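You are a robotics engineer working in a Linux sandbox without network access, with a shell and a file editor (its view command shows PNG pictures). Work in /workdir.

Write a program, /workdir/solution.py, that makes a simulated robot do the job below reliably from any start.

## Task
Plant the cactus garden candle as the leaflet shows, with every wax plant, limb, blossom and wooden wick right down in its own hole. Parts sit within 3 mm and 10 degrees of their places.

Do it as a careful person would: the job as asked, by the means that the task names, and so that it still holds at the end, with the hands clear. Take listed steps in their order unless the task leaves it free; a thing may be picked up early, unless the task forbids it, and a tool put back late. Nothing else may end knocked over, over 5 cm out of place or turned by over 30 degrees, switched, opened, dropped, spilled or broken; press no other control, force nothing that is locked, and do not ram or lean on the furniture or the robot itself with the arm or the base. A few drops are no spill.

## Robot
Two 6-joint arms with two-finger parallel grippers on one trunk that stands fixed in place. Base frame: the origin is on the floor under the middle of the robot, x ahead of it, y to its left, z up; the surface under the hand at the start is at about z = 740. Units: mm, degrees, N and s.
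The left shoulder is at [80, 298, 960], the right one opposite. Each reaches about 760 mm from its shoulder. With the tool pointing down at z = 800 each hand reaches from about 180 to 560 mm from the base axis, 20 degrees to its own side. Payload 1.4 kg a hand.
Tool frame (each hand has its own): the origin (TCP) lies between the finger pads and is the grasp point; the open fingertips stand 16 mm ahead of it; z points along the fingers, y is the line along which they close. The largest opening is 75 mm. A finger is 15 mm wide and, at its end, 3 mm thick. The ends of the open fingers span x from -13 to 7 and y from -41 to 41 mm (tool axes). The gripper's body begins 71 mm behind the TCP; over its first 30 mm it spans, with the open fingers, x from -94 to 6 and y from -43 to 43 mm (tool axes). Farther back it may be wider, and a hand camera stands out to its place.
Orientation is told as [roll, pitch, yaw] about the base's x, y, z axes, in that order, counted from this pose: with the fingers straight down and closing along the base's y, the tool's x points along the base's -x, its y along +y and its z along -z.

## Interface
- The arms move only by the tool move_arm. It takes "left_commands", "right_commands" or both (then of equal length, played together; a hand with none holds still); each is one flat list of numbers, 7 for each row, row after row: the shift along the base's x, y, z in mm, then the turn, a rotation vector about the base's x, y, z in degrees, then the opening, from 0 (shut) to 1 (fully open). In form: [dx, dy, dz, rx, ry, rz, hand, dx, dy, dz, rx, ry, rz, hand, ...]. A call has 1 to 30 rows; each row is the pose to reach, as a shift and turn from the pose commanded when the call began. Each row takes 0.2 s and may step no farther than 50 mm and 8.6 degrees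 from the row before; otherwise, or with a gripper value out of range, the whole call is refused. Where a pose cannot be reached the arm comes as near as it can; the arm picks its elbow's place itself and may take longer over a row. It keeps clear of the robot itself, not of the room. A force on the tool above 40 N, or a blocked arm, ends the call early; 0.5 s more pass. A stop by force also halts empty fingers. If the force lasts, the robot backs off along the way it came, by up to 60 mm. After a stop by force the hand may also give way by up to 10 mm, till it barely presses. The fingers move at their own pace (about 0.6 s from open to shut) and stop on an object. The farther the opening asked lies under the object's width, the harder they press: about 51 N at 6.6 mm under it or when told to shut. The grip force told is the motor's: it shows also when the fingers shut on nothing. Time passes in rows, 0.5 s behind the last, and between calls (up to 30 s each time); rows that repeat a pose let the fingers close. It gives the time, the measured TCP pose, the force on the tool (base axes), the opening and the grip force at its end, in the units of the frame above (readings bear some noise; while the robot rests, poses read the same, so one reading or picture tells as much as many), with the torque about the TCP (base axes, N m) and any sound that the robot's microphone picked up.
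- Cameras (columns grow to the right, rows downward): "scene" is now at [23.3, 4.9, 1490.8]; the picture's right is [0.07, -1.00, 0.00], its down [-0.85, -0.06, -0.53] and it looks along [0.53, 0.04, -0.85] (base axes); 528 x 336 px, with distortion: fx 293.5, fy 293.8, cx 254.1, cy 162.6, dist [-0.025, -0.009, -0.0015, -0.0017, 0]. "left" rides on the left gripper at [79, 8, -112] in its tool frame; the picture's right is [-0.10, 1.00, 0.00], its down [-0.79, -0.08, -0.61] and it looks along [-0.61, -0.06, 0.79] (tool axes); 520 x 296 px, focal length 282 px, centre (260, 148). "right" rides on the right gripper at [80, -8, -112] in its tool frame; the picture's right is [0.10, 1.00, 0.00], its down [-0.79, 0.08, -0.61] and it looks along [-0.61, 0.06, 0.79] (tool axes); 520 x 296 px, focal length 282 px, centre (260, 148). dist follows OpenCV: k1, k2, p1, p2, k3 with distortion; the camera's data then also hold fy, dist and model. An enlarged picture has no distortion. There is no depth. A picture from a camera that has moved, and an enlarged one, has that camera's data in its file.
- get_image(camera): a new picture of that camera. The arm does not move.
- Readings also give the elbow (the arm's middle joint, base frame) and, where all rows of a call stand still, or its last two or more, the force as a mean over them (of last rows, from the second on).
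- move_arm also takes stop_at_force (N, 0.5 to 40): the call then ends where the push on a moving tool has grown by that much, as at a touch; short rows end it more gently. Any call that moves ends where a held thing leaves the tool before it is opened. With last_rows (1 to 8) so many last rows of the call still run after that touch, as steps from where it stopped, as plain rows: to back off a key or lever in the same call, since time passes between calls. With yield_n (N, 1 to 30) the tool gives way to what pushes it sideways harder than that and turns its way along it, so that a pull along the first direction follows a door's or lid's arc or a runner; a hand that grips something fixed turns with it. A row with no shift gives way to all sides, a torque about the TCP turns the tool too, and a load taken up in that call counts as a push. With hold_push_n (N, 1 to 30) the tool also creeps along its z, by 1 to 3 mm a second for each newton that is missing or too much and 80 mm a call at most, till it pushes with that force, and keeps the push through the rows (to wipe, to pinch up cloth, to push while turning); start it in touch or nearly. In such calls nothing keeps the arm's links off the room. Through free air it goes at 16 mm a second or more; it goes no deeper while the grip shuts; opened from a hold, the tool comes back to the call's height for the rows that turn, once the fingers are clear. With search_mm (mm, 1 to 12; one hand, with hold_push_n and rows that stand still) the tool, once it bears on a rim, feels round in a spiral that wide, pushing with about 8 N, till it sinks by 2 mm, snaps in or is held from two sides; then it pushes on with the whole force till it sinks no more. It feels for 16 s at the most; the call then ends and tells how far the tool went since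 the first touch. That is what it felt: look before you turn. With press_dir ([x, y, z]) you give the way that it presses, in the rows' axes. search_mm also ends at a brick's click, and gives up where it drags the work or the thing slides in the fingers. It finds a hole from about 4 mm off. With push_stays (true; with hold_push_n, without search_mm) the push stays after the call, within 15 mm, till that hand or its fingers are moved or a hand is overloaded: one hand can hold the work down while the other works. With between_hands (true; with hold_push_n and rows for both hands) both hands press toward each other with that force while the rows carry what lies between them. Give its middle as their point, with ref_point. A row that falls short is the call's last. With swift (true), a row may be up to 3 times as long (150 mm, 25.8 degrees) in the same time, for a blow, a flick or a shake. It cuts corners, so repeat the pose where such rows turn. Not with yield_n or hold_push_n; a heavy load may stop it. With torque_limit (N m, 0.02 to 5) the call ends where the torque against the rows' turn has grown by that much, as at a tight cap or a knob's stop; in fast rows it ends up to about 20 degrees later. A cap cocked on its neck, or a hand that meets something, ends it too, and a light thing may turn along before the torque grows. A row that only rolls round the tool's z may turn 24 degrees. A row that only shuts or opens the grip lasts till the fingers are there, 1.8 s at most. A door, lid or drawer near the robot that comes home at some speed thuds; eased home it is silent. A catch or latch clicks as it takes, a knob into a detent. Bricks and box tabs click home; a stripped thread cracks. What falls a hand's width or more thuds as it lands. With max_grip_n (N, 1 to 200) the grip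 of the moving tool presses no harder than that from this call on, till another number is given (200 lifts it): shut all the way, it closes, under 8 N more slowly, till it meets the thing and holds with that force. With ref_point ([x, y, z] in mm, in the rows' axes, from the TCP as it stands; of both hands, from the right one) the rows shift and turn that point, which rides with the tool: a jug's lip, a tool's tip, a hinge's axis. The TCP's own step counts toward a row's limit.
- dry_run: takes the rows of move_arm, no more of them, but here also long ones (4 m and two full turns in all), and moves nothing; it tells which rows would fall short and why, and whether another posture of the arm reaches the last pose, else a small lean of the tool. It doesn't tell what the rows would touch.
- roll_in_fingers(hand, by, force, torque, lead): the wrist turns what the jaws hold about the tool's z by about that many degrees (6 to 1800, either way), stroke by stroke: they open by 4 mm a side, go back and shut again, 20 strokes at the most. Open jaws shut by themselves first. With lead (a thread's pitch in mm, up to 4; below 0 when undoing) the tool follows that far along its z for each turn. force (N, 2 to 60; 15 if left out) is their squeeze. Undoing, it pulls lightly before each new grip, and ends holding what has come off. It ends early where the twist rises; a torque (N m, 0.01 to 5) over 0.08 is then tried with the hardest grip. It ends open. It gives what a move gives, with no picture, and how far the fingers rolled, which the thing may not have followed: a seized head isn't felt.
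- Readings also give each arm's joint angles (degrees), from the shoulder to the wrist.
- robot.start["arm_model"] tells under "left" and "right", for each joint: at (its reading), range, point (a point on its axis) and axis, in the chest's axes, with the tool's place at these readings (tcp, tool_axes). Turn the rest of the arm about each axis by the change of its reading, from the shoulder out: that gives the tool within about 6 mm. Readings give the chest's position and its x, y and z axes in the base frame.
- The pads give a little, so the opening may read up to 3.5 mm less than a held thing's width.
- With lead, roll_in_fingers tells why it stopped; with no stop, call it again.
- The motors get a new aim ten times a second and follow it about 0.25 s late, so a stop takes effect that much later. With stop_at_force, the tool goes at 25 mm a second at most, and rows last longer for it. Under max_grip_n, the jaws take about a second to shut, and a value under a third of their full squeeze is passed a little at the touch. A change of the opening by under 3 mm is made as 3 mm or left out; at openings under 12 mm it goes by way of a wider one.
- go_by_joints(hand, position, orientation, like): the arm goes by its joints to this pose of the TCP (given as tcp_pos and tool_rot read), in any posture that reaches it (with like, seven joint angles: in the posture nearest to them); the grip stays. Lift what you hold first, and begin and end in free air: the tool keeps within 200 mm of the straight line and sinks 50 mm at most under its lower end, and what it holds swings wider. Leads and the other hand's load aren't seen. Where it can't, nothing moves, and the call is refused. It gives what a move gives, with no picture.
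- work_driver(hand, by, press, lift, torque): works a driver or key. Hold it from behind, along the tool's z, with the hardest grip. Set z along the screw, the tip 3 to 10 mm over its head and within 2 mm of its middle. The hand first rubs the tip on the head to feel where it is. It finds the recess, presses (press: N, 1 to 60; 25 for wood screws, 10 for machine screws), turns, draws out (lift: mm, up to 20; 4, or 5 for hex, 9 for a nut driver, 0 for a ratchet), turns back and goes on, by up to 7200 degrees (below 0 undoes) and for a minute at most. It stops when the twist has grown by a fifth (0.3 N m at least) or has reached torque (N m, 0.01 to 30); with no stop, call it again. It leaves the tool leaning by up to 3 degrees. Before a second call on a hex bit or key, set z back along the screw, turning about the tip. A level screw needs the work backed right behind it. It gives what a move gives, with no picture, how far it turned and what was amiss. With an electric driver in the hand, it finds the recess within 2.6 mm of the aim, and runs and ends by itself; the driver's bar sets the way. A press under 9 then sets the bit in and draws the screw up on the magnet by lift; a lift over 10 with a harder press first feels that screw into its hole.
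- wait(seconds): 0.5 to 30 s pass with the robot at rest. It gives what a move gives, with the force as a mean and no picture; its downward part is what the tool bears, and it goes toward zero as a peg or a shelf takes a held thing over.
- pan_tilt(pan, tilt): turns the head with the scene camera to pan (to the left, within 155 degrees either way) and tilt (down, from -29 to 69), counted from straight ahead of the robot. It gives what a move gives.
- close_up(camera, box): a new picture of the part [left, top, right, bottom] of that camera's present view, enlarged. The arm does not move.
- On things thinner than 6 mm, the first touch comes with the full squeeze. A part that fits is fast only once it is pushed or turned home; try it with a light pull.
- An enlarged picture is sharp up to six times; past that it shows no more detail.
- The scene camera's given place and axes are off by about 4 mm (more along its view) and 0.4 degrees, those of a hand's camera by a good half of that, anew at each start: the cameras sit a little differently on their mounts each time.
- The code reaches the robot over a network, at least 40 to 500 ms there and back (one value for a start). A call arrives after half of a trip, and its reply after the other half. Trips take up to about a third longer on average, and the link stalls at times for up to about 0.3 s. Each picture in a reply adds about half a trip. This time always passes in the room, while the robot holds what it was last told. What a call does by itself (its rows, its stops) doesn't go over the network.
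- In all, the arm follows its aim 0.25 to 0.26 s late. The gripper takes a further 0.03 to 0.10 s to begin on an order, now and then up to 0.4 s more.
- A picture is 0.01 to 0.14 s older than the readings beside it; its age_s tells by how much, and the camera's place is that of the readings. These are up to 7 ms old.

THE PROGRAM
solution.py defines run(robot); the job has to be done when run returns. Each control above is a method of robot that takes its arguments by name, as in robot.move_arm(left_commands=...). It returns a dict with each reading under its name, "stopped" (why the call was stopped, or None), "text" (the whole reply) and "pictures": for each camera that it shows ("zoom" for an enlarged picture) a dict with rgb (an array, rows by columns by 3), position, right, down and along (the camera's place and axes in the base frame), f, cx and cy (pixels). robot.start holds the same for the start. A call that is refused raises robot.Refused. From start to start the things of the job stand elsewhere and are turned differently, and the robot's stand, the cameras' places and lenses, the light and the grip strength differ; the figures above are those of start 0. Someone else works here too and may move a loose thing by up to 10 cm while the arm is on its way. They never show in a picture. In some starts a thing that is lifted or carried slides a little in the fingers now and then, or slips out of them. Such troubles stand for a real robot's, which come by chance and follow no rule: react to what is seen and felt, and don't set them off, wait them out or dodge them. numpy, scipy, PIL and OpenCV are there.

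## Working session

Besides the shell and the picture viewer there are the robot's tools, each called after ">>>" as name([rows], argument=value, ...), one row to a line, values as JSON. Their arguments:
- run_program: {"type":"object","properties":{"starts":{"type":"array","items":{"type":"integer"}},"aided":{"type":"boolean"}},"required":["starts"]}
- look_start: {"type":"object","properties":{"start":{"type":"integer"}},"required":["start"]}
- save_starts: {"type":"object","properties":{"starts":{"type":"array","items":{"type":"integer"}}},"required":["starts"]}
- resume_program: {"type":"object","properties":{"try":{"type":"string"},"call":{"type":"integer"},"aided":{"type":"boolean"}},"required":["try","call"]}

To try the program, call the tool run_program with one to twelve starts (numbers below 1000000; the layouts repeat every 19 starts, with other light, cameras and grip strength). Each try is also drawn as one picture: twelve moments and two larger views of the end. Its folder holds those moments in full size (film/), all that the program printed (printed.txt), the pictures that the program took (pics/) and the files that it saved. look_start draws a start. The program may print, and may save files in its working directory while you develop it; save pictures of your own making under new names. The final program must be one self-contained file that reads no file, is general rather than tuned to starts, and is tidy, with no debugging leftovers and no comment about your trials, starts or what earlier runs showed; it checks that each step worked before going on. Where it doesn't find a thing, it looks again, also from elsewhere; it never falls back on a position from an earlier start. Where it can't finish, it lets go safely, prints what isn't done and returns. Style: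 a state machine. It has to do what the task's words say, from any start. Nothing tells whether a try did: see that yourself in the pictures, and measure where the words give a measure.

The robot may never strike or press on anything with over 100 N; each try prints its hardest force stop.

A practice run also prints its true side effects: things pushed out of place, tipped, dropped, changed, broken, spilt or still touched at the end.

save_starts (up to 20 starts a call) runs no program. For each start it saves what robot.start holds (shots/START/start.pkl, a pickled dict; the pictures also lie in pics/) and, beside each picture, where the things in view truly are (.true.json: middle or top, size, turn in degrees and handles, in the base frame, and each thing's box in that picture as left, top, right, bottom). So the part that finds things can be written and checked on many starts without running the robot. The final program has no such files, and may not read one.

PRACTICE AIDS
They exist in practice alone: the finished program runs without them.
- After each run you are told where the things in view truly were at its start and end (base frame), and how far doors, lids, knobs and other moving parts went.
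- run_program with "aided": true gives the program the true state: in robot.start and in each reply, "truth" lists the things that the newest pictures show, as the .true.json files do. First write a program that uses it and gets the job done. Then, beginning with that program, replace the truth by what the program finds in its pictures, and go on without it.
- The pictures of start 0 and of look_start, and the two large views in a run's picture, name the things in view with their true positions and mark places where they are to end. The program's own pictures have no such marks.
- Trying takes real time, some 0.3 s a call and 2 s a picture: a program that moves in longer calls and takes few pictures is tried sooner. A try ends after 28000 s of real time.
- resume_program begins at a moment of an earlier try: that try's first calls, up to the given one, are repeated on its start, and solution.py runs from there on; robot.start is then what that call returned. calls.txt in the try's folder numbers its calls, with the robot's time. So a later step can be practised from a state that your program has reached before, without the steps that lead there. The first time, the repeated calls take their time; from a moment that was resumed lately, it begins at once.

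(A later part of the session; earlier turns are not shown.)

>>> run_program(starts=[58,60,62,63,65,67,69,70,72,75])

```text
start 58: the program ran to its end; ended at 2801 s after 2299 calls; force stops 0; side effects: none; picture: runs/038_start58/film.png
truly, at the start (base frame, mm): large barrel cactus middle [619.0, 114.0, 772.0], turned 89.0 degrees; tall cactus trunk middle [621.0, 225.0, 764.0], turned 0.0 degrees; small barrel cactus middle [590.0, 402.0, 759.0], turned 138.0 degrees; large cactus pad middle [653.0, -270.0, 785.0], turned 0.0 degrees; cactus arm middle [397.0, -313.0, 769.0], turned -82.0 degrees; cactus arm middle [603.0, -378.0, 769.0], turned -171.0 degrees; small cactus pad middle [558.0, 125.0, 774.0], turned -90.0 degrees; small cactus pad middle [558.0, 200.0, 774.0], turned -90.0 degrees; orange blossom middle [519.0, -350.0, 760.0], turned 123.0 degrees; purple rosette middle [476.0, -218.0, 763.0], turned -139.0 degrees; green rosette middle [469.0, -71.0, 762.0], turned -157.0 degrees; red rosette middle [470.0, 315.0, 763.0], turned -23.0 degrees; blue rosette middle [458.0, 88.0, 762.0], turned -88.0 degrees; white rosette middle [493.0, 33.0, 762.0], turned -71.0 degrees; wooden wick middle [463.0, -345.0, 769.0], turned -90.0 degrees; wooden wick middle [463.0, -420.0, 769.0], turned -90.0 degrees
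truly, at the end (base frame, mm): large barrel cactus middle [639.0, 28.0, 797.0], turned 81.0 degrees; tall cactus trunk middle [643.0, -65.0, 822.0], turned -88.0 degrees; small barrel cactus middle [581.0, -50.0, 792.0], turned 29.0 degrees; large cactus pad middle [643.0, -164.0, 805.0], turned -92.0 degrees; cactus arm middle [739.0, -99.0, 749.0], turned 175.0 degrees; cactus arm middle [642.0, -33.0, 836.0], turned 26.0 degrees; small cactus pad middle [644.0, -146.0, 847.0], turned 87.0 degrees; small cactus pad middle [642.0, -182.0, 847.0], turned -96.0 degrees; pink blossom middle [639.0, 28.0, 823.0], turned -122.0 degrees; yellow blossom middle [643.0, -65.0, 872.0], turned -147.0 degrees; orange blossom middle [581.0, -50.0, 813.0], turned 154.0 degrees; purple rosette middle [579.0, 42.0, 788.0], turned -109.0 degrees; green rosette middle [579.0, -2.0, 787.0], turned -146.0 degrees; red rosette middle [579.0, -98.0, 788.0], turned 8.0 degrees; blue rosette middle [579.0, -141.0, 787.0], turned -115.0 degrees; white rosette middle [579.0, -184.0, 787.0], turned 118.0 degrees
teal small barrel pick it is not seen before the fingers @ 586
white pale rosette insert it has not gone into its hole @ 1000
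white pale rosette insert it has not gone into its hole @ 1028
green arm insert it has not gone into its hole @ 1113
green arm release it is not seen to sit in its hole @ 1180
green arm pick the fingers have not closed on it @ 1229
green arm line_up the green trunk is not seen @ 1455
green arm line_up the green trunk is not seen @ 1466
green arm insert it has not gone into its hole @ 1497
green arm release it is not seen to sit in its hole @ 1544
lime small pad pick it sticks @ 1797
yellow blossom release it is not seen to sit in its hole @ 1985
planted 17 missing ['green arm'] real 2754 cpu 290 mem 579

start 60: the program ran to its end; ended at 2695 s after 2112 calls; force stops 0; side effects: none; picture: runs/038_start60/film.png
truly, at the start (base frame, mm): large barrel cactus middle [760.0, 214.0, 763.0], turned 134.0 degrees; tall cactus trunk middle [560.0, 291.0, 763.0], turned 51.0 degrees; small barrel cactus middle [798.0, 313.0, 756.0], turned -163.0 degrees; large cactus pad middle [653.0, -220.0, 785.0], turned 0.0 degrees; cactus arm middle [500.0, -359.0, 769.0], turned -113.0 degrees; cactus arm middle [490.0, -150.0, 769.0], turned 168.0 degrees; small cactus pad middle [558.0, 175.0, 774.0], turned -90.0 degrees; small cactus pad middle [558.0, 250.0, 774.0], turned -90.0 degrees; pink blossom middle [525.0, 249.0, 760.0], turned -128.0 degrees; yellow blossom middle [601.0, -209.0, 760.0], turned -59.0 degrees; orange blossom middle [612.0, -277.0, 760.0], turned 66.0 degrees; purple rosette middle [415.0, -199.0, 763.0], turned 35.0 degrees; green rosette middle [702.0, 388.0, 753.0], turned 60.0 degrees; red rosette middle [394.0, 170.0, 763.0], turned -71.0 degrees; blue rosette middle [555.0, 376.0, 762.0], turned 178.0 degrees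; white rosette middle [396.0, 38.0, 762.0], turned 111.0 degrees
truly, at the end (base frame, mm): large barrel cactus middle [639.0, 78.0, 797.0], turned -57.0 degrees; tall cactus trunk middle [643.0, -15.0, 822.0], turned -90.0 degrees; small barrel cactus middle [581.0, 0.0, 792.0], turned 115.0 degrees; large cactus pad middle [643.0, -114.0, 805.0], turned -90.0 degrees; cactus arm middle [643.0, -47.0, 848.0], turned -87.0 degrees; cactus arm middle [644.0, 17.0, 836.0], turned 146.0 degrees; small cactus pad middle [643.0, -132.0, 847.0], turned -89.0 degrees; small cactus pad middle [643.0, -96.0, 847.0], turned 90.0 degrees; pink blossom middle [638.0, 78.0, 823.0], turned -140.0 degrees; yellow blossom middle [643.0, -15.0, 872.0], turned -39.0 degrees; orange blossom middle [581.0, 0.0, 813.0], turned 76.0 degrees; purple rosette middle [579.0, 92.0, 788.0], turned 54.0 degrees; green rosette middle [579.0, 48.0, 787.0], turned 13.0 degrees; red rosette middle [579.0, -48.0, 788.0], turned -100.0 degrees; blue rosette middle [579.0, -91.0, 787.0], turned 157.0 degrees; white rosette middle [579.0, -134.0, 787.0], turned 111.0 degrees
yellow blossom release it is not seen to sit in its hole @ 1257
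pink blossom release it is not seen to sit in its hole @ 1332
planted 17 missing ['yellow blossom'] real 2246 cpu 213 mem 523

start 62: the program ran to its end; ended at 3098 s after 2418 calls; force stops 0; side effects: none; picture: runs/038_start62/film.png
truly, at the start (base frame, mm): large barrel cactus middle [603.0, 280.0, 777.0], turned -90.0 degrees; tall cactus trunk middle [603.0, 355.0, 802.0], turned 0.0 degrees; small barrel cactus middle [697.0, 529.0, 758.0], turned 91.0 degrees; large cactus pad middle [603.0, -120.0, 785.0], turned 0.0 degrees; cactus arm middle [518.0, -219.0, 769.0], turned 130.0 degrees; cactus arm middle [660.0, -158.0, 769.0], turned 102.0 degrees; small cactus pad middle [508.0, 275.0, 774.0], turned -90.0 degrees; small cactus pad middle [508.0, 350.0, 774.0], turned -90.0 degrees; pink blossom middle [539.0, 388.0, 760.0], turned -13.0 degrees; yellow blossom middle [439.0, -78.0, 760.0], turned -12.0 degrees; orange blossom middle [515.0, -167.0, 760.0], turned 11.0 degrees; purple rosette middle [547.0, -284.0, 763.0], turned 151.0 degrees; green rosette middle [411.0, 95.0, 762.0], turned -33.0 degrees; red rosette middle [521.0, 484.0, 754.0], turned 134.0 degrees; blue rosette middle [417.0, 318.0, 762.0], turned 18.0 degrees; white rosette middle [383.0, -151.0, 762.0], turned -122.0 degrees
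truly, at the end (base frame, mm): large barrel cactus middle [589.0, 178.0, 797.0], turned -121.0 degrees; tall cactus trunk middle [593.0, 85.0, 822.0], turned -91.0 degrees; small barrel cactus middle [531.0, 100.0, 792.0], turned 40.0 degrees; large cactus pad middle [593.0, -14.0, 805.0], turned -91.0 degrees; cactus arm middle [593.0, 117.0, 836.0], turned 119.0 degrees; cactus arm middle [593.0, 53.0, 848.0], turned 112.0 degrees; small cactus pad middle [593.0, 4.0, 847.0], turned 89.0 degrees; small cactus pad middle [593.0, -32.0, 847.0], turned -91.0 degrees; pink blossom middle [588.0, 178.0, 823.0], turned 150.0 degrees; yellow blossom middle [593.0, 85.0, 872.0], turned 11.0 degrees; orange blossom middle [530.0, 100.0, 813.0], turned -29.0 degrees; purple rosette middle [529.0, 192.0, 788.0], turned 171.0 degrees; green rosette middle [529.0, 148.0, 787.0], turned -21.0 degrees; red rosette middle [529.0, 52.0, 788.0], turned 107.0 degrees; blue rosette middle [529.0, 9.0, 787.0], turned -44.0 degrees; white rosette middle [529.0, -34.0, 787.0], turned -99.0 degrees
yellow blossom release it is not seen to sit in its hole @ 1149
pink blossom release it is not seen to sit in its hole @ 1519
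planted 17 missing ['yellow blossom'] real 2568 cpu 210 mem 557

start 63: the program ran to its end; ended at 3111 s after 2352 calls; force stops 0; side effects: none; picture: runs/038_start63/film.png
truly, at the start (base frame, mm): large barrel cactus middle [653.0, 280.0, 777.0], turned -90.0 degrees; tall cactus trunk middle [436.0, 389.0, 765.0], turned -61.0 degrees; large cactus pad middle [653.0, -120.0, 785.0], turned 0.0 degrees; cactus arm middle [484.0, -163.0, 769.0], turned -142.0 degrees; cactus arm middle [436.0, -100.0, 769.0], turned -159.0 degrees; small cactus pad middle [558.0, 275.0, 774.0], turned -90.0 degrees; small cactus pad middle [558.0, 350.0, 774.0], turned -90.0 degrees; pink blossom middle [509.0, 457.0, 760.0], turned 21.0 degrees; yellow blossom middle [495.0, -34.0, 760.0], turned -38.0 degrees; orange blossom middle [504.0, -212.0, 760.0], turned -66.0 degrees; purple rosette middle [703.0, -298.0, 763.0], turned 67.0 degrees; green rosette middle [394.0, 199.0, 762.0], turned 27.0 degrees; red rosette middle [486.0, 220.0, 763.0], turned -141.0 degrees; blue rosette middle [484.0, 457.0, 760.0], turned -173.0 degrees; white rosette middle [398.0, -259.0, 762.0], turned -142.0 degrees; wooden wick middle [463.0, -195.0, 769.0], turned -90.0 degrees
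truly, at the end (base frame, mm): large barrel cactus middle [639.0, 178.0, 797.0], turned -98.0 degrees; tall cactus trunk middle [643.0, 85.0, 822.0], turned -90.0 degrees; small barrel cactus middle [581.0, 100.0, 792.0], turned 88.0 degrees; large cactus pad middle [643.0, -14.0, 805.0], turned -92.0 degrees; cactus arm middle [643.0, 53.0, 848.0], turned -134.0 degrees; cactus arm middle [643.0, 117.0, 836.0], turned -148.0 degrees; small cactus pad middle [644.0, 5.0, 847.0], turned 87.0 degrees; small cactus pad middle [642.0, -32.0, 847.0], turned -95.0 degrees; pink blossom middle [639.0, 177.0, 823.0], turned 133.0 degrees; orange blossom middle [580.0, 100.0, 813.0], turned 84.0 degrees; purple rosette middle [579.0, 192.0, 788.0], turned 46.0 degrees; green rosette middle [579.0, 148.0, 787.0], turned 25.0 degrees; red rosette middle [579.0, 53.0, 788.0], turned -133.0 degrees; blue rosette middle [579.0, 9.0, 787.0], turned 144.0 degrees; white rosette middle [579.0, -34.0, 787.0], turned -134.0 degrees; wooden wick middle [615.0, 136.0, 789.0], turned -90.0 degrees
yellow blossom insert it has not gone into its hole @ 1487
yellow blossom insert it has not gone into its hole @ 1513
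yellow blossom hand_over it is not seen before the fingers @ 1532
planted 17 missing ['pink blossom'] real 2721 cpu 242 mem 583

start 65: the program ran to its end; ended at 1951 s after 1466 calls; force stops 0; side effects: none; picture: runs/038_start65/film.png
truly, at the start (base frame, mm): large barrel cactus middle [693.0, 172.0, 763.0], turned 164.0 degrees; tall cactus trunk middle [363.0, 71.0, 762.0], turned 35.0 degrees; small barrel cactus middle [564.0, 207.0, 767.0], turned 12.0 degrees; large cactus pad middle [603.0, -220.0, 785.0], turned 0.0 degrees; cactus arm middle [593.0, -256.0, 769.0], turned 38.0 degrees; cactus arm middle [437.0, -416.0, 769.0], turned 116.0 degrees; small cactus pad middle [508.0, 175.0, 774.0], turned -90.0 degrees; small cactus pad middle [508.0, 250.0, 774.0], turned -90.0 degrees; pink blossom middle [473.0, 345.0, 760.0], turned 103.0 degrees; yellow blossom middle [450.0, -234.0, 760.0], turned -122.0 degrees; orange blossom middle [452.0, -286.0, 760.0], turned 171.0 degrees; purple rosette middle [649.0, -369.0, 763.0], turned -153.0 degrees; green rosette middle [634.0, 233.0, 760.0], turned -106.0 degrees; red rosette middle [443.0, 203.0, 763.0], turned 77.0 degrees; blue rosette middle [357.0, 236.0, 762.0], turned 30.0 degrees; white rosette middle [485.0, -413.0, 762.0], turned 11.0 degrees
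truly, at the end (base frame, mm): large barrel cactus middle [589.0, 78.0, 797.0], turned 150.0 degrees; tall cactus trunk middle [593.0, -15.0, 822.0], turned -90.0 degrees; small barrel cactus middle [531.0, 0.0, 792.0], turned -2.0 degrees; large cactus pad middle [593.0, -114.0, 805.0], turned -88.0 degrees; cactus arm middle [593.0, -47.0, 848.0], turned 67.0 degrees; cactus arm middle [593.0, 17.0, 836.0], turned 124.0 degrees; small cactus pad middle [594.0, -132.0, 847.0], turned -87.0 degrees; small cactus pad middle [592.0, -95.0, 847.0], turned 92.0 degrees; pink blossom middle [589.0, 77.0, 823.0], turned 82.0 degrees; yellow blossom middle [593.0, -15.0, 872.0], turned -104.0 degrees; orange blossom middle [531.0, 1.0, 813.0], turned -172.0 degrees; purple rosette middle [529.0, 92.0, 788.0], turned -113.0 degrees; green rosette middle [529.0, 48.0, 787.0], turned 73.0 degrees; red rosette middle [529.0, -48.0, 788.0], turned 57.0 degrees; blue rosette middle [529.0, -91.0, 787.0], turned -3.0 degrees; white rosette middle [529.0, -133.0, 787.0], turned 143.0 degrees
pink blossom release it is not seen to sit in its hole @ 1324
planted 18 missing [] real 2008 cpu 168 mem 536

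start 67: the program ran to its end; ended at 3131 s after 2365 calls; force stops 0; side effects: none; picture: runs/038_start67/film.png
truly, at the start (base frame, mm): large barrel cactus middle [653.0, 180.0, 777.0], turned -90.0 degrees; tall cactus trunk middle [698.0, 252.0, 762.0], turned -52.0 degrees; small barrel cactus middle [662.0, 387.0, 758.0], turned 106.0 degrees; large cactus pad middle [653.0, -220.0, 785.0], turned 0.0 degrees; cactus arm middle [560.0, -409.0, 757.0], turned 180.0 degrees; cactus arm middle [513.0, -118.0, 769.0], turned 5.0 degrees; small cactus pad middle [558.0, 175.0, 774.0], turned -90.0 degrees; small cactus pad middle [558.0, 250.0, 774.0], turned -90.0 degrees; pink blossom middle [512.0, 323.0, 760.0], turned 10.0 degrees; yellow blossom middle [518.0, -256.0, 760.0], turned 58.0 degrees; orange blossom middle [558.0, -295.0, 765.0], turned -90.0 degrees; purple rosette middle [384.0, -182.0, 754.0], turned -155.0 degrees; green rosette middle [429.0, 216.0, 762.0], turned -56.0 degrees; red rosette middle [439.0, -33.0, 763.0], turned -4.0 degrees; blue rosette middle [589.0, 331.0, 762.0], turned -81.0 degrees; white rosette middle [400.0, -273.0, 762.0], turned 19.0 degrees
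truly, at the end (base frame, mm): large barrel cactus middle [639.0, 78.0, 797.0], turned -98.0 degrees; tall cactus trunk middle [643.0, -15.0, 822.0], turned -92.0 degrees; small barrel cactus middle [581.0, 0.0, 792.0], turned 74.0 degrees; large cactus pad middle [643.0, -114.0, 805.0], turned -88.0 degrees; cactus arm middle [642.0, -47.0, 848.0], turned -54.0 degrees; cactus arm middle [644.0, 17.0, 836.0], turned 3.0 degrees; small cactus pad middle [643.0, -134.0, 848.0], turned -88.0 degrees; small cactus pad middle [642.0, -96.0, 847.0], turned 92.0 degrees; yellow blossom middle [643.0, -15.0, 872.0], turned 79.0 degrees; orange blossom middle [580.0, 1.0, 813.0], turned -120.0 degrees; purple rosette middle [579.0, 92.0, 788.0], turned -121.0 degrees; green rosette middle [579.0, 48.0, 787.0], turned -76.0 degrees; red rosette middle [579.0, -48.0, 788.0], turned -5.0 degrees; blue rosette middle [579.0, -91.0, 787.0], turned -97.0 degrees; white rosette middle [579.0, -134.0, 787.0], turned -27.0 degrees; wooden wick middle [615.0, -68.0, 789.0], turned -90.0 degrees
yellow blossom release it is not seen to sit in its hole @ 1169
pink blossom insert it has not gone into its hole @ 1231
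pink blossom insert it has not gone into its hole @ 1253
planted 17 missing ['lime small pad'] real 2596 cpu 238 mem 527

start 69: the program ran to its end; ended at 1923 s after 1458 calls; force stops 0; side effects: none; picture: runs/038_start69/film.png
truly, at the start (base frame, mm): large barrel cactus middle [553.0, 80.0, 777.0], turned -90.0 degrees; tall cactus trunk middle [570.0, 180.0, 764.0], turned -99.0 degrees; small barrel cactus middle [553.0, 230.0, 772.0], turned -90.0 degrees; large cactus pad middle [553.0, -320.0, 785.0], turned 0.0 degrees; cactus arm middle [420.0, -279.0, 769.0], turned 172.0 degrees; cactus arm middle [482.0, -439.0, 769.0], turned 51.0 degrees; small cactus pad middle [458.0, 75.0, 774.0], turned -90.0 degrees; small cactus pad middle [458.0, 150.0, 774.0], turned -90.0 degrees; pink blossom middle [379.0, 275.0, 760.0], turned 31.0 degrees; yellow blossom middle [415.0, -220.0, 760.0], turned 127.0 degrees; orange blossom middle [392.0, -413.0, 760.0], turned -121.0 degrees; purple rosette middle [313.0, -298.0, 763.0], turned -21.0 degrees; green rosette middle [302.0, -137.0, 762.0], turned 13.0 degrees; red rosette middle [314.0, 76.0, 763.0], turned 178.0 degrees; blue rosette middle [501.0, 270.0, 762.0], turned -154.0 degrees; white rosette middle [405.0, -104.0, 762.0], turned 88.0 degrees
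truly, at the end (base frame, mm): large barrel cactus middle [538.0, -22.0, 797.0], turned -100.0 degrees; tall cactus trunk middle [543.0, -115.0, 822.0], turned -89.0 degrees; small barrel cactus middle [480.0, -100.0, 792.0], turned -111.0 degrees; large cactus pad middle [543.0, -214.0, 805.0], turned -90.0 degrees; cactus arm middle [542.0, -83.0, 836.0], turned 145.0 degrees; cactus arm middle [544.0, -147.0, 848.0], turned 144.0 degrees; small cactus pad middle [543.0, -233.0, 847.0], turned -90.0 degrees; small cactus pad middle [543.0, -196.0, 847.0], turned 90.0 degrees; pink blossom middle [539.0, -22.0, 823.0], turned 10.0 degrees; yellow blossom middle [543.0, -115.0, 872.0], turned 126.0 degrees; orange blossom middle [480.0, -100.0, 813.0], turned -53.0 degrees; purple rosette middle [478.0, -8.0, 788.0], turned 33.0 degrees; green rosette middle [479.0, -52.0, 787.0], turned 35.0 degrees; red rosette middle [479.0, -148.0, 788.0], turned 68.0 degrees; blue rosette middle [479.0, -191.0, 787.0], turned -30.0 degrees; white rosette middle [479.0, -234.0, 787.0], turned 120.0 degrees
planted 18 missing [] real 1922 cpu 171 mem 544

start 70: the program ran to its end; ended at 1914 s after 1543 calls; force stops 0; side effects: none; picture: runs/038_start70/film.png
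truly, at the start (base frame, mm): large barrel cactus middle [544.0, 169.0, 772.0], turned -83.0 degrees; tall cactus trunk middle [646.0, 256.0, 762.0], turned 142.0 degrees; small barrel cactus middle [652.0, 370.0, 767.0], turned 66.0 degrees; large cactus pad middle [603.0, -220.0, 785.0], turned 0.0 degrees; cactus arm middle [414.0, -259.0, 757.0], turned -1.0 degrees; cactus arm middle [606.0, -251.0, 769.0], turned -80.0 degrees; small cactus pad middle [508.0, 175.0, 774.0], turned -90.0 degrees; small cactus pad middle [508.0, 250.0, 774.0], turned -90.0 degrees; pink blossom middle [461.0, 281.0, 760.0], turned 62.0 degrees; yellow blossom middle [440.0, -153.0, 760.0], turned -171.0 degrees; orange blossom middle [439.0, -314.0, 760.0], turned 93.0 degrees; purple rosette middle [486.0, -402.0, 763.0], turned 0.0 degrees; green rosette middle [378.0, -58.0, 762.0], turned 11.0 degrees; red rosette middle [459.0, 116.0, 763.0], turned 112.0 degrees; blue rosette middle [372.0, 83.0, 762.0], turned -32.0 degrees; white rosette middle [363.0, -289.0, 762.0], turned -22.0 degrees
truly, at the end (base frame, mm): large barrel cactus middle [590.0, 78.0, 797.0], turned -27.0 degrees; tall cactus trunk middle [593.0, -15.0, 822.0], turned -89.0 degrees; small barrel cactus middle [531.0, 0.0, 792.0], turned 33.0 degrees; large cactus pad middle [593.0, -114.0, 805.0], turned -89.0 degrees; cactus arm middle [593.0, -47.0, 848.0], turned 57.0 degrees; cactus arm middle [593.0, 17.0, 836.0], turned -89.0 degrees; small cactus pad middle [593.0, -132.0, 847.0], turned -89.0 degrees; small cactus pad middle [593.0, -96.0, 847.0], turned 91.0 degrees; pink blossom middle [590.0, 78.0, 823.0], turned 40.0 degrees; yellow blossom middle [593.0, -15.0, 872.0], turned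 -119.0 degrees; orange blossom middle [531.0, 0.0, 813.0], turned 134.0 degrees; purple rosette middle [529.0, 92.0, 788.0], turned 29.0 degrees; green rosette middle [529.0, 48.0, 787.0], turned 27.0 degrees; red rosette middle [529.0, -48.0, 788.0], turned 90.0 degrees; blue rosette middle [529.0, -91.0, 787.0], turned -60.0 degrees; white rosette middle [529.0, -134.0, 787.0], turned 78.0 degrees
green large barrel pick it is not seen before the fingers @ 252
green large barrel pick it is not seen before the fingers @ 280
green large barrel check_hold it is not seen in the fingers @ 313
green large barrel check_hold it is not seen in the fingers @ 318
green large barrel check_hold it is not seen in the fingers @ 323
yellow blossom release it is not seen to sit in its hole @ 1260
pink blossom insert it has not gone into its hole @ 1335
pink blossom release it is not seen to sit in its hole @ 1375
planted 18 missing [] real 1928 cpu 179 mem 549

start 72: the program ran to its end; ended at 2661 s after 2074 calls; force stops 0; side effects: none; picture: runs/038_start72/film.png
truly, at the start (base frame, mm): large barrel cactus middle [753.0, 126.0, 763.0], turned 128.0 degrees; tall cactus trunk middle [392.0, 255.0, 765.0], turned -84.0 degrees; small barrel cactus middle [603.0, 230.0, 772.0], turned -90.0 degrees; large cactus pad middle [603.0, -320.0, 785.0], turned 0.0 degrees; cactus arm middle [476.0, -365.0, 769.0], turned 63.0 degrees; cactus arm middle [616.0, -516.0, 769.0], turned 29.0 degrees; small cactus pad middle [508.0, 75.0, 774.0], turned -90.0 degrees; small cactus pad middle [508.0, 150.0, 774.0], turned -90.0 degrees; pink blossom middle [556.0, 176.0, 760.0], turned -21.0 degrees; yellow blossom middle [456.0, -277.0, 760.0], turned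 135.0 degrees; orange blossom middle [548.0, -387.0, 760.0], turned 111.0 degrees; purple rosette middle [673.0, -494.0, 754.0], turned 148.0 degrees; green rosette middle [555.0, 286.0, 753.0], turned -16.0 degrees; red rosette middle [466.0, 173.0, 763.0], turned -161.0 degrees; blue rosette middle [337.0, 46.0, 753.0], turned 15.0 degrees; white rosette middle [378.0, -381.0, 762.0], turned 174.0 degrees
truly, at the end (base frame, mm): large barrel cactus middle [589.0, -22.0, 797.0], turned -40.0 degrees; tall cactus trunk middle [593.0, -115.0, 822.0], turned -89.0 degrees; small barrel cactus middle [531.0, -100.0, 792.0], turned -122.0 degrees; large cactus pad middle [593.0, -214.0, 805.0], turned -88.0 degrees; cactus arm middle [593.0, -147.0, 848.0], turned 106.0 degrees; cactus arm middle [592.0, -83.0, 836.0], turned -28.0 degrees; small cactus pad middle [592.0, -196.0, 847.0], turned 92.0 degrees; small cactus pad middle [594.0, -232.0, 847.0], turned -86.0 degrees; pink blossom middle [590.0, -22.0, 823.0], turned -33.0 degrees; yellow blossom middle [593.0, -116.0, 872.0], turned 139.0 degrees; orange blossom middle [531.0, -100.0, 813.0], turned -157.0 degrees; purple rosette middle [529.0, -8.0, 788.0], turned 174.0 degrees; green rosette middle [529.0, -52.0, 787.0], turned -57.0 degrees; red rosette middle [529.0, -148.0, 788.0], turned 105.0 degrees; blue rosette middle [529.0, -191.0, 787.0], turned 37.0 degrees; white rosette middle [529.0, -234.0, 787.0], turned -113.0 degrees
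lime small pad insert it has not gone into its hole @ 1246
pink blossom release it is not seen to sit in its hole @ 1392
planted 17 missing ['yellow blossom'] real 2412 cpu 225 mem 533

start 75: the program ran to its end; ended at 3431 s after 2087 calls; force stops 0; side effects: none; picture: runs/038_start75/film.png
truly, at the start (base frame, mm): large barrel cactus middle [603.0, 180.0, 777.0], turned -90.0 degrees; tall cactus trunk middle [351.0, 364.0, 761.0], turned 75.0 degrees; small barrel cactus middle [577.0, 373.0, 767.0], turned 13.0 degrees; large cactus pad middle [603.0, -220.0, 785.0], turned 0.0 degrees; cactus arm middle [313.0, -252.0, 748.0], turned 90.0 degrees; small cactus pad middle [508.0, 175.0, 774.0], turned -90.0 degrees; small cactus pad middle [508.0, 250.0, 774.0], turned -90.0 degrees; pink blossom middle [450.0, 389.0, 751.0], turned -22.0 degrees; yellow blossom middle [442.0, -138.0, 760.0], turned 8.0 degrees; orange blossom middle [448.0, -322.0, 760.0], turned -63.0 degrees; purple rosette middle [441.0, -76.0, 763.0], turned -57.0 degrees; green rosette middle [340.0, -53.0, 753.0], turned -58.0 degrees; red rosette middle [622.0, 303.0, 763.0], turned 136.0 degrees; blue rosette middle [613.0, 232.0, 760.0], turned -6.0 degrees; white rosette middle [458.0, -206.0, 762.0], turned -15.0 degrees; wooden wick middle [413.0, -295.0, 769.0], turned -90.0 degrees
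truly, at the end (base frame, mm): large barrel cactus middle [589.0, 78.0, 797.0], turned -110.0 degrees; tall cactus trunk middle [593.0, -15.0, 822.0], turned -91.0 degrees; small barrel cactus middle [531.0, 0.0, 792.0], turned -26.0 degrees; large cactus pad middle [593.0, -114.0, 805.0], turned -89.0 degrees; cactus arm middle [593.0, 17.0, 836.0], turned 147.0 degrees; cactus arm middle [593.0, -47.0, 848.0], turned 178.0 degrees; small cactus pad middle [593.0, -132.0, 847.0], turned -89.0 degrees; small cactus pad middle [593.0, -96.0, 847.0], turned 91.0 degrees; pink blossom middle [589.0, 77.0, 823.0], turned -129.0 degrees; yellow blossom middle [594.0, -15.0, 872.0], turned -5.0 degrees; orange blossom middle [531.0, 0.0, 813.0], turned -25.0 degrees; purple rosette middle [529.0, 92.0, 788.0], turned -68.0 degrees; green rosette middle [529.0, 48.0, 787.0], turned 10.0 degrees; red rosette middle [529.0, -48.0, 788.0], turned 106.0 degrees; blue rosette middle [529.0, -91.0, 787.0], turned 45.0 degrees; white rosette middle [529.0, -134.0, 787.0], turned -80.0 degrees
lime large pad hand_over it is not seen before the fingers @ 439
yellow blossom release it is not seen to sit in its hole @ 1309
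planted 17 missing ['yellow blossom'] real 2757 cpu 213 mem 530
```

```bash
cd /workdir && for s in 60 62 63 65 67 70 72 75; do echo == $s; grep -n -B4 "not seen to sit" runs/038_start$s/trace.txt | grep -E "refit|TROUBLE" | cut -c1-200; done
```

```text
== 60
535-   refit#109 yellow blossom False agree 0.01 clash 0.02 spill 0.00 moved [ 0.6 -0.3  1. ] [ 0.6 -1.2  0. ] l(0.3)[-0.  -0.1] r(1.0)[-0.7  1.6]
537-   refit#110 yellow blossom False FAR agree 0.49 clash 0.19 spill 0.00 moved [ 1.6 -0.9  3.1] [-16.7 -31.9  -3.5] l(0.3)[ 0.  -0.1] r(1.0)[-1.1  0.8]
538-   refit#111 yellow blossom True FAR agree 0.74 clash 0.05 spill 0.00 moved [0.4 1.1 2.9] [  8.9 -22.8  -0.1] l(0.5)[-0.2 -0.2] r(0.4)[-0.4  0.2] s(1.0)[-0.1  1.3]
539:   TROUBLE it is not seen to sit in its hole
568-   refit#119 pink blossom True FAR agree 0.67 clash 0.04 spill 0.02 moved [ 2.  -0.8  1.8] [-10.  -24.2   3. ] l(1.0)[-0.1  0.5] r(0.3)[ 0.  -0.1]
570-   refit#120 pink blossom True FAR agree 0.70 clash 0.02 spill 0.00 moved [0.6 0.7 1.7] [ -0.3 -16.5   1.4] l(2.0)[0.9 1.9] r(0.4)[ 0. -0.] s(1.0)[-0.1  0. ]
571:   TROUBLE it is not seen to sit in its hole
== 62
474-   refit#98 yellow blossom True FAR agree 0.07 clash 0.00 spill 0.00 moved [ 3.3 -0.5 -0. ] [ -4.1 -10.5  -0.6] l(1.0)[0. 0.]
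476-   refit#99 yellow blossom True agree 0.42 clash 0.09 spill 0.00 moved [0.1 0.  3.7] [ 3.3 -0.9  0.4] l(1.0)[0.1 1.2] r(2.0)[-0.3 -0.6]
477-   refit#100 yellow blossom True agree 0.73 clash 0.04 spill 0.00 moved [0.3 0.3 4. ] [ 5.2 -0.  -0.2] l(2.0)[-1.8 -3.3] r(0.4)[-0.7 -0.2] s(1.0)[0.4 1.9]
478:   TROUBLE it is not seen to sit in its hole
522-   refit#108 pink blossom True agree 0.16 clash 0.00 spill 0.00 moved [ 1.3 -0.7  0.7] [-2.3  3.6 -0.1] l(0.3)[0.1 0.1] r(1.0)[ 0.3 -0.8]
524-   refit#109 pink blossom True FAR agree 0.58 clash 0.05 spill 0.00 moved [-1.4  0.4  1.2] [-12.1  11.6   3.2] l(0.3)[-0.1  0. ] r(1.0)[0.1 0.4]
525-   refit#110 pink blossom True FAR agree 0.67 clash 0.02 spill 0.02 moved [ 3.2 -1.4  2. ] [ -6.9 -13.9  -0.2] l(2.0)[-2.1 -0.7] r(0.4)[-0.1 -0.4]
526:   TROUBLE it is not seen to sit in its hole
== 63
== 65
540-   refit#114 pink blossom True agree 0.04 clash 0.00 spill 0.00 moved [ 0.8 -0.8  0.5] [-1.6 -4.2 -0. ] l(1.0)[-0.4  0.6] s(1.0)[-0.3  0. ]
542-   refit#115 pink blossom True FAR agree 0.48 clash 0.00 spill 0.00 moved [ 1.7 -0.   0.9] [  0.  -15.8  -2.7] l(1.0)[-0.  -0.6] r(0.4)[-0.1 -0.2] s(1.0)[ 0.1 -0.2]
543-   refit#116 pink blossom True FAR agree 0.63 clash 0.00 spill 0.00 moved [ 1.3 -0.2  1.4] [  0.9 -19.2  -1.4] l(2.0)[-0.5  0. ] r(0.4)[-0.  -0.1]
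544:   TROUBLE it is not seen to sit in its hole
== 67
488-   refit#103 yellow blossom True agree 0.13 clash 0.00 spill 0.00 moved [ 0.9 -0.3 -0.2] [-0.1 -0.   0.1] l(0.4)[ 0.  -0.1] r(1.0)[-0.1 -0.2]
490-   refit#104 yellow blossom True FAR agree 0.63 clash 0.16 spill 0.00 moved [-0.6  1.8  0.3] [9.3 4.4 0.6] l(0.4)[-0.3 -0. ] r(1.0)[-0.   1.8]
491-   refit#105 yellow blossom True FAR agree 0.78 clash 0.04 spill 0.00 moved [ 0.7 -1.3  1.4] [-18.   -4.8  -3.2] l(0.4)[0.1 0.1] r(2.0)[ 1.2 -1.8] s(1.0)[0.1 0.5]
492:   TROUBLE it is not seen to sit in its hole
== 70
515-   refit#112 yellow blossom False agree 0.02 clash 0.02 spill 0.00 moved [ 0.6 -0.6  0.6] [ 0.  -1.1  0.1] l(1.0)[-0.3  0.4] r(0.5)[0. 0.]
517-   refit#113 yellow blossom False agree 0.52 clash 0.20 spill 0.00 moved [ 0.3 -0.3  1.4] [ 2.4 -4.1  0.3] l(1.0)[-1.3  0.4] r(0.5)[-0.4 -0. ]
518-   refit#114 yellow blossom True FAR agree 0.71 clash 0.07 spill 0.06 moved [ 1.4 -0.2  1.8] [ 14.5 -10.4   1.7] l(2.0)[ 2.8 -0.4] r(0.4)[-0.2  0.1] s(1.0)[-0.5  0.9]
519:   TROUBLE it is not seen to sit in its hole
570-   refit#126 pink blossom True FAR agree 0.09 clash 0.00 spill 0.00 moved [2.5 1.  0.5] [ -2.8 -11.2   0.2] l(1.0)[-0.1  0. ] s(1.0)[-0.2 -0.1]
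572-   refit#127 pink blossom True FAR agree 0.55 clash 0.01 spill 0.00 moved [ 2.1 -0.9  1.6] [ -1.  -16.1  -1. ] l(1.0)[-0.8  0.2] r(0.4)[-0.  -0.2] s(1.0)[-0.6 -0.2]
573-   refit#128 pink blossom True FAR agree 0.65 clash 0.01 spill 0.00 moved [1.8 0.  1.8] [  3.5 -19.4  -3.1] l(2.0)[0.4 0. ] r(0.4)[-0.1 -0.1]
574:   TROUBLE it is not seen to sit in its hole
== 72
568-   refit#122 pink blossom True agree 0.06 clash 0.00 spill 0.00 moved [1.1 0.4 1.7] [-0.7 -1.3  0. ] l(2.0)[-0.4  2.3] r(0.3)[-0.1  0. ]
570-   refit#123 pink blossom True FAR agree 0.57 clash 0.06 spill 0.00 moved [2.  0.6 2.6] [ 16.4 -21.8  -0.4] l(1.5)[ 0.4 -1.4] r(0.3)[-0.1 -0. ]
571-   refit#124 pink blossom True FAR agree 0.72 clash 0.04 spill 0.00 moved [0.6 0.3 2.8] [ 14.6 -16.5   3.6] l(2.0)[-0.2  0.1] r(2.0)[-0.8  0.4]
572:   TROUBLE it is not seen to sit in its hole
== 75
524-   refit#109 yellow blossom False agree 0.01 clash 0.01 spill 0.00 moved [1.2 0.4 0.4] [ 0.3 -1.6 -0. ] l(0.4)[-0.  -0.1] r(1.0)[0.2 0.6] s(1.0)[ 0.1 -0.1]
526-   refit#110 yellow blossom True FAR agree 0.42 clash 0.08 spill 0.00 moved [ 0.9 -0.5  1.2] [-25.1 -20.4  -4.9] l(0.4)[ 0.1 -0. ] r(1.0)[ 0.7 -0.3] s(1.0)[ 0.6 -0.3]
527-   refit#111 yellow blossom True FAR agree 0.64 clash 0.04 spill 0.00 moved [1.  0.4 3.8] [ 13.6 -16.8   3.5] l(0.5)[0.3 0.3] r(2.0)[-1.5 -0.9] s(1.0)[-0.1  1.7]
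528:   TROUBLE it is not seen to sit in its hole
```

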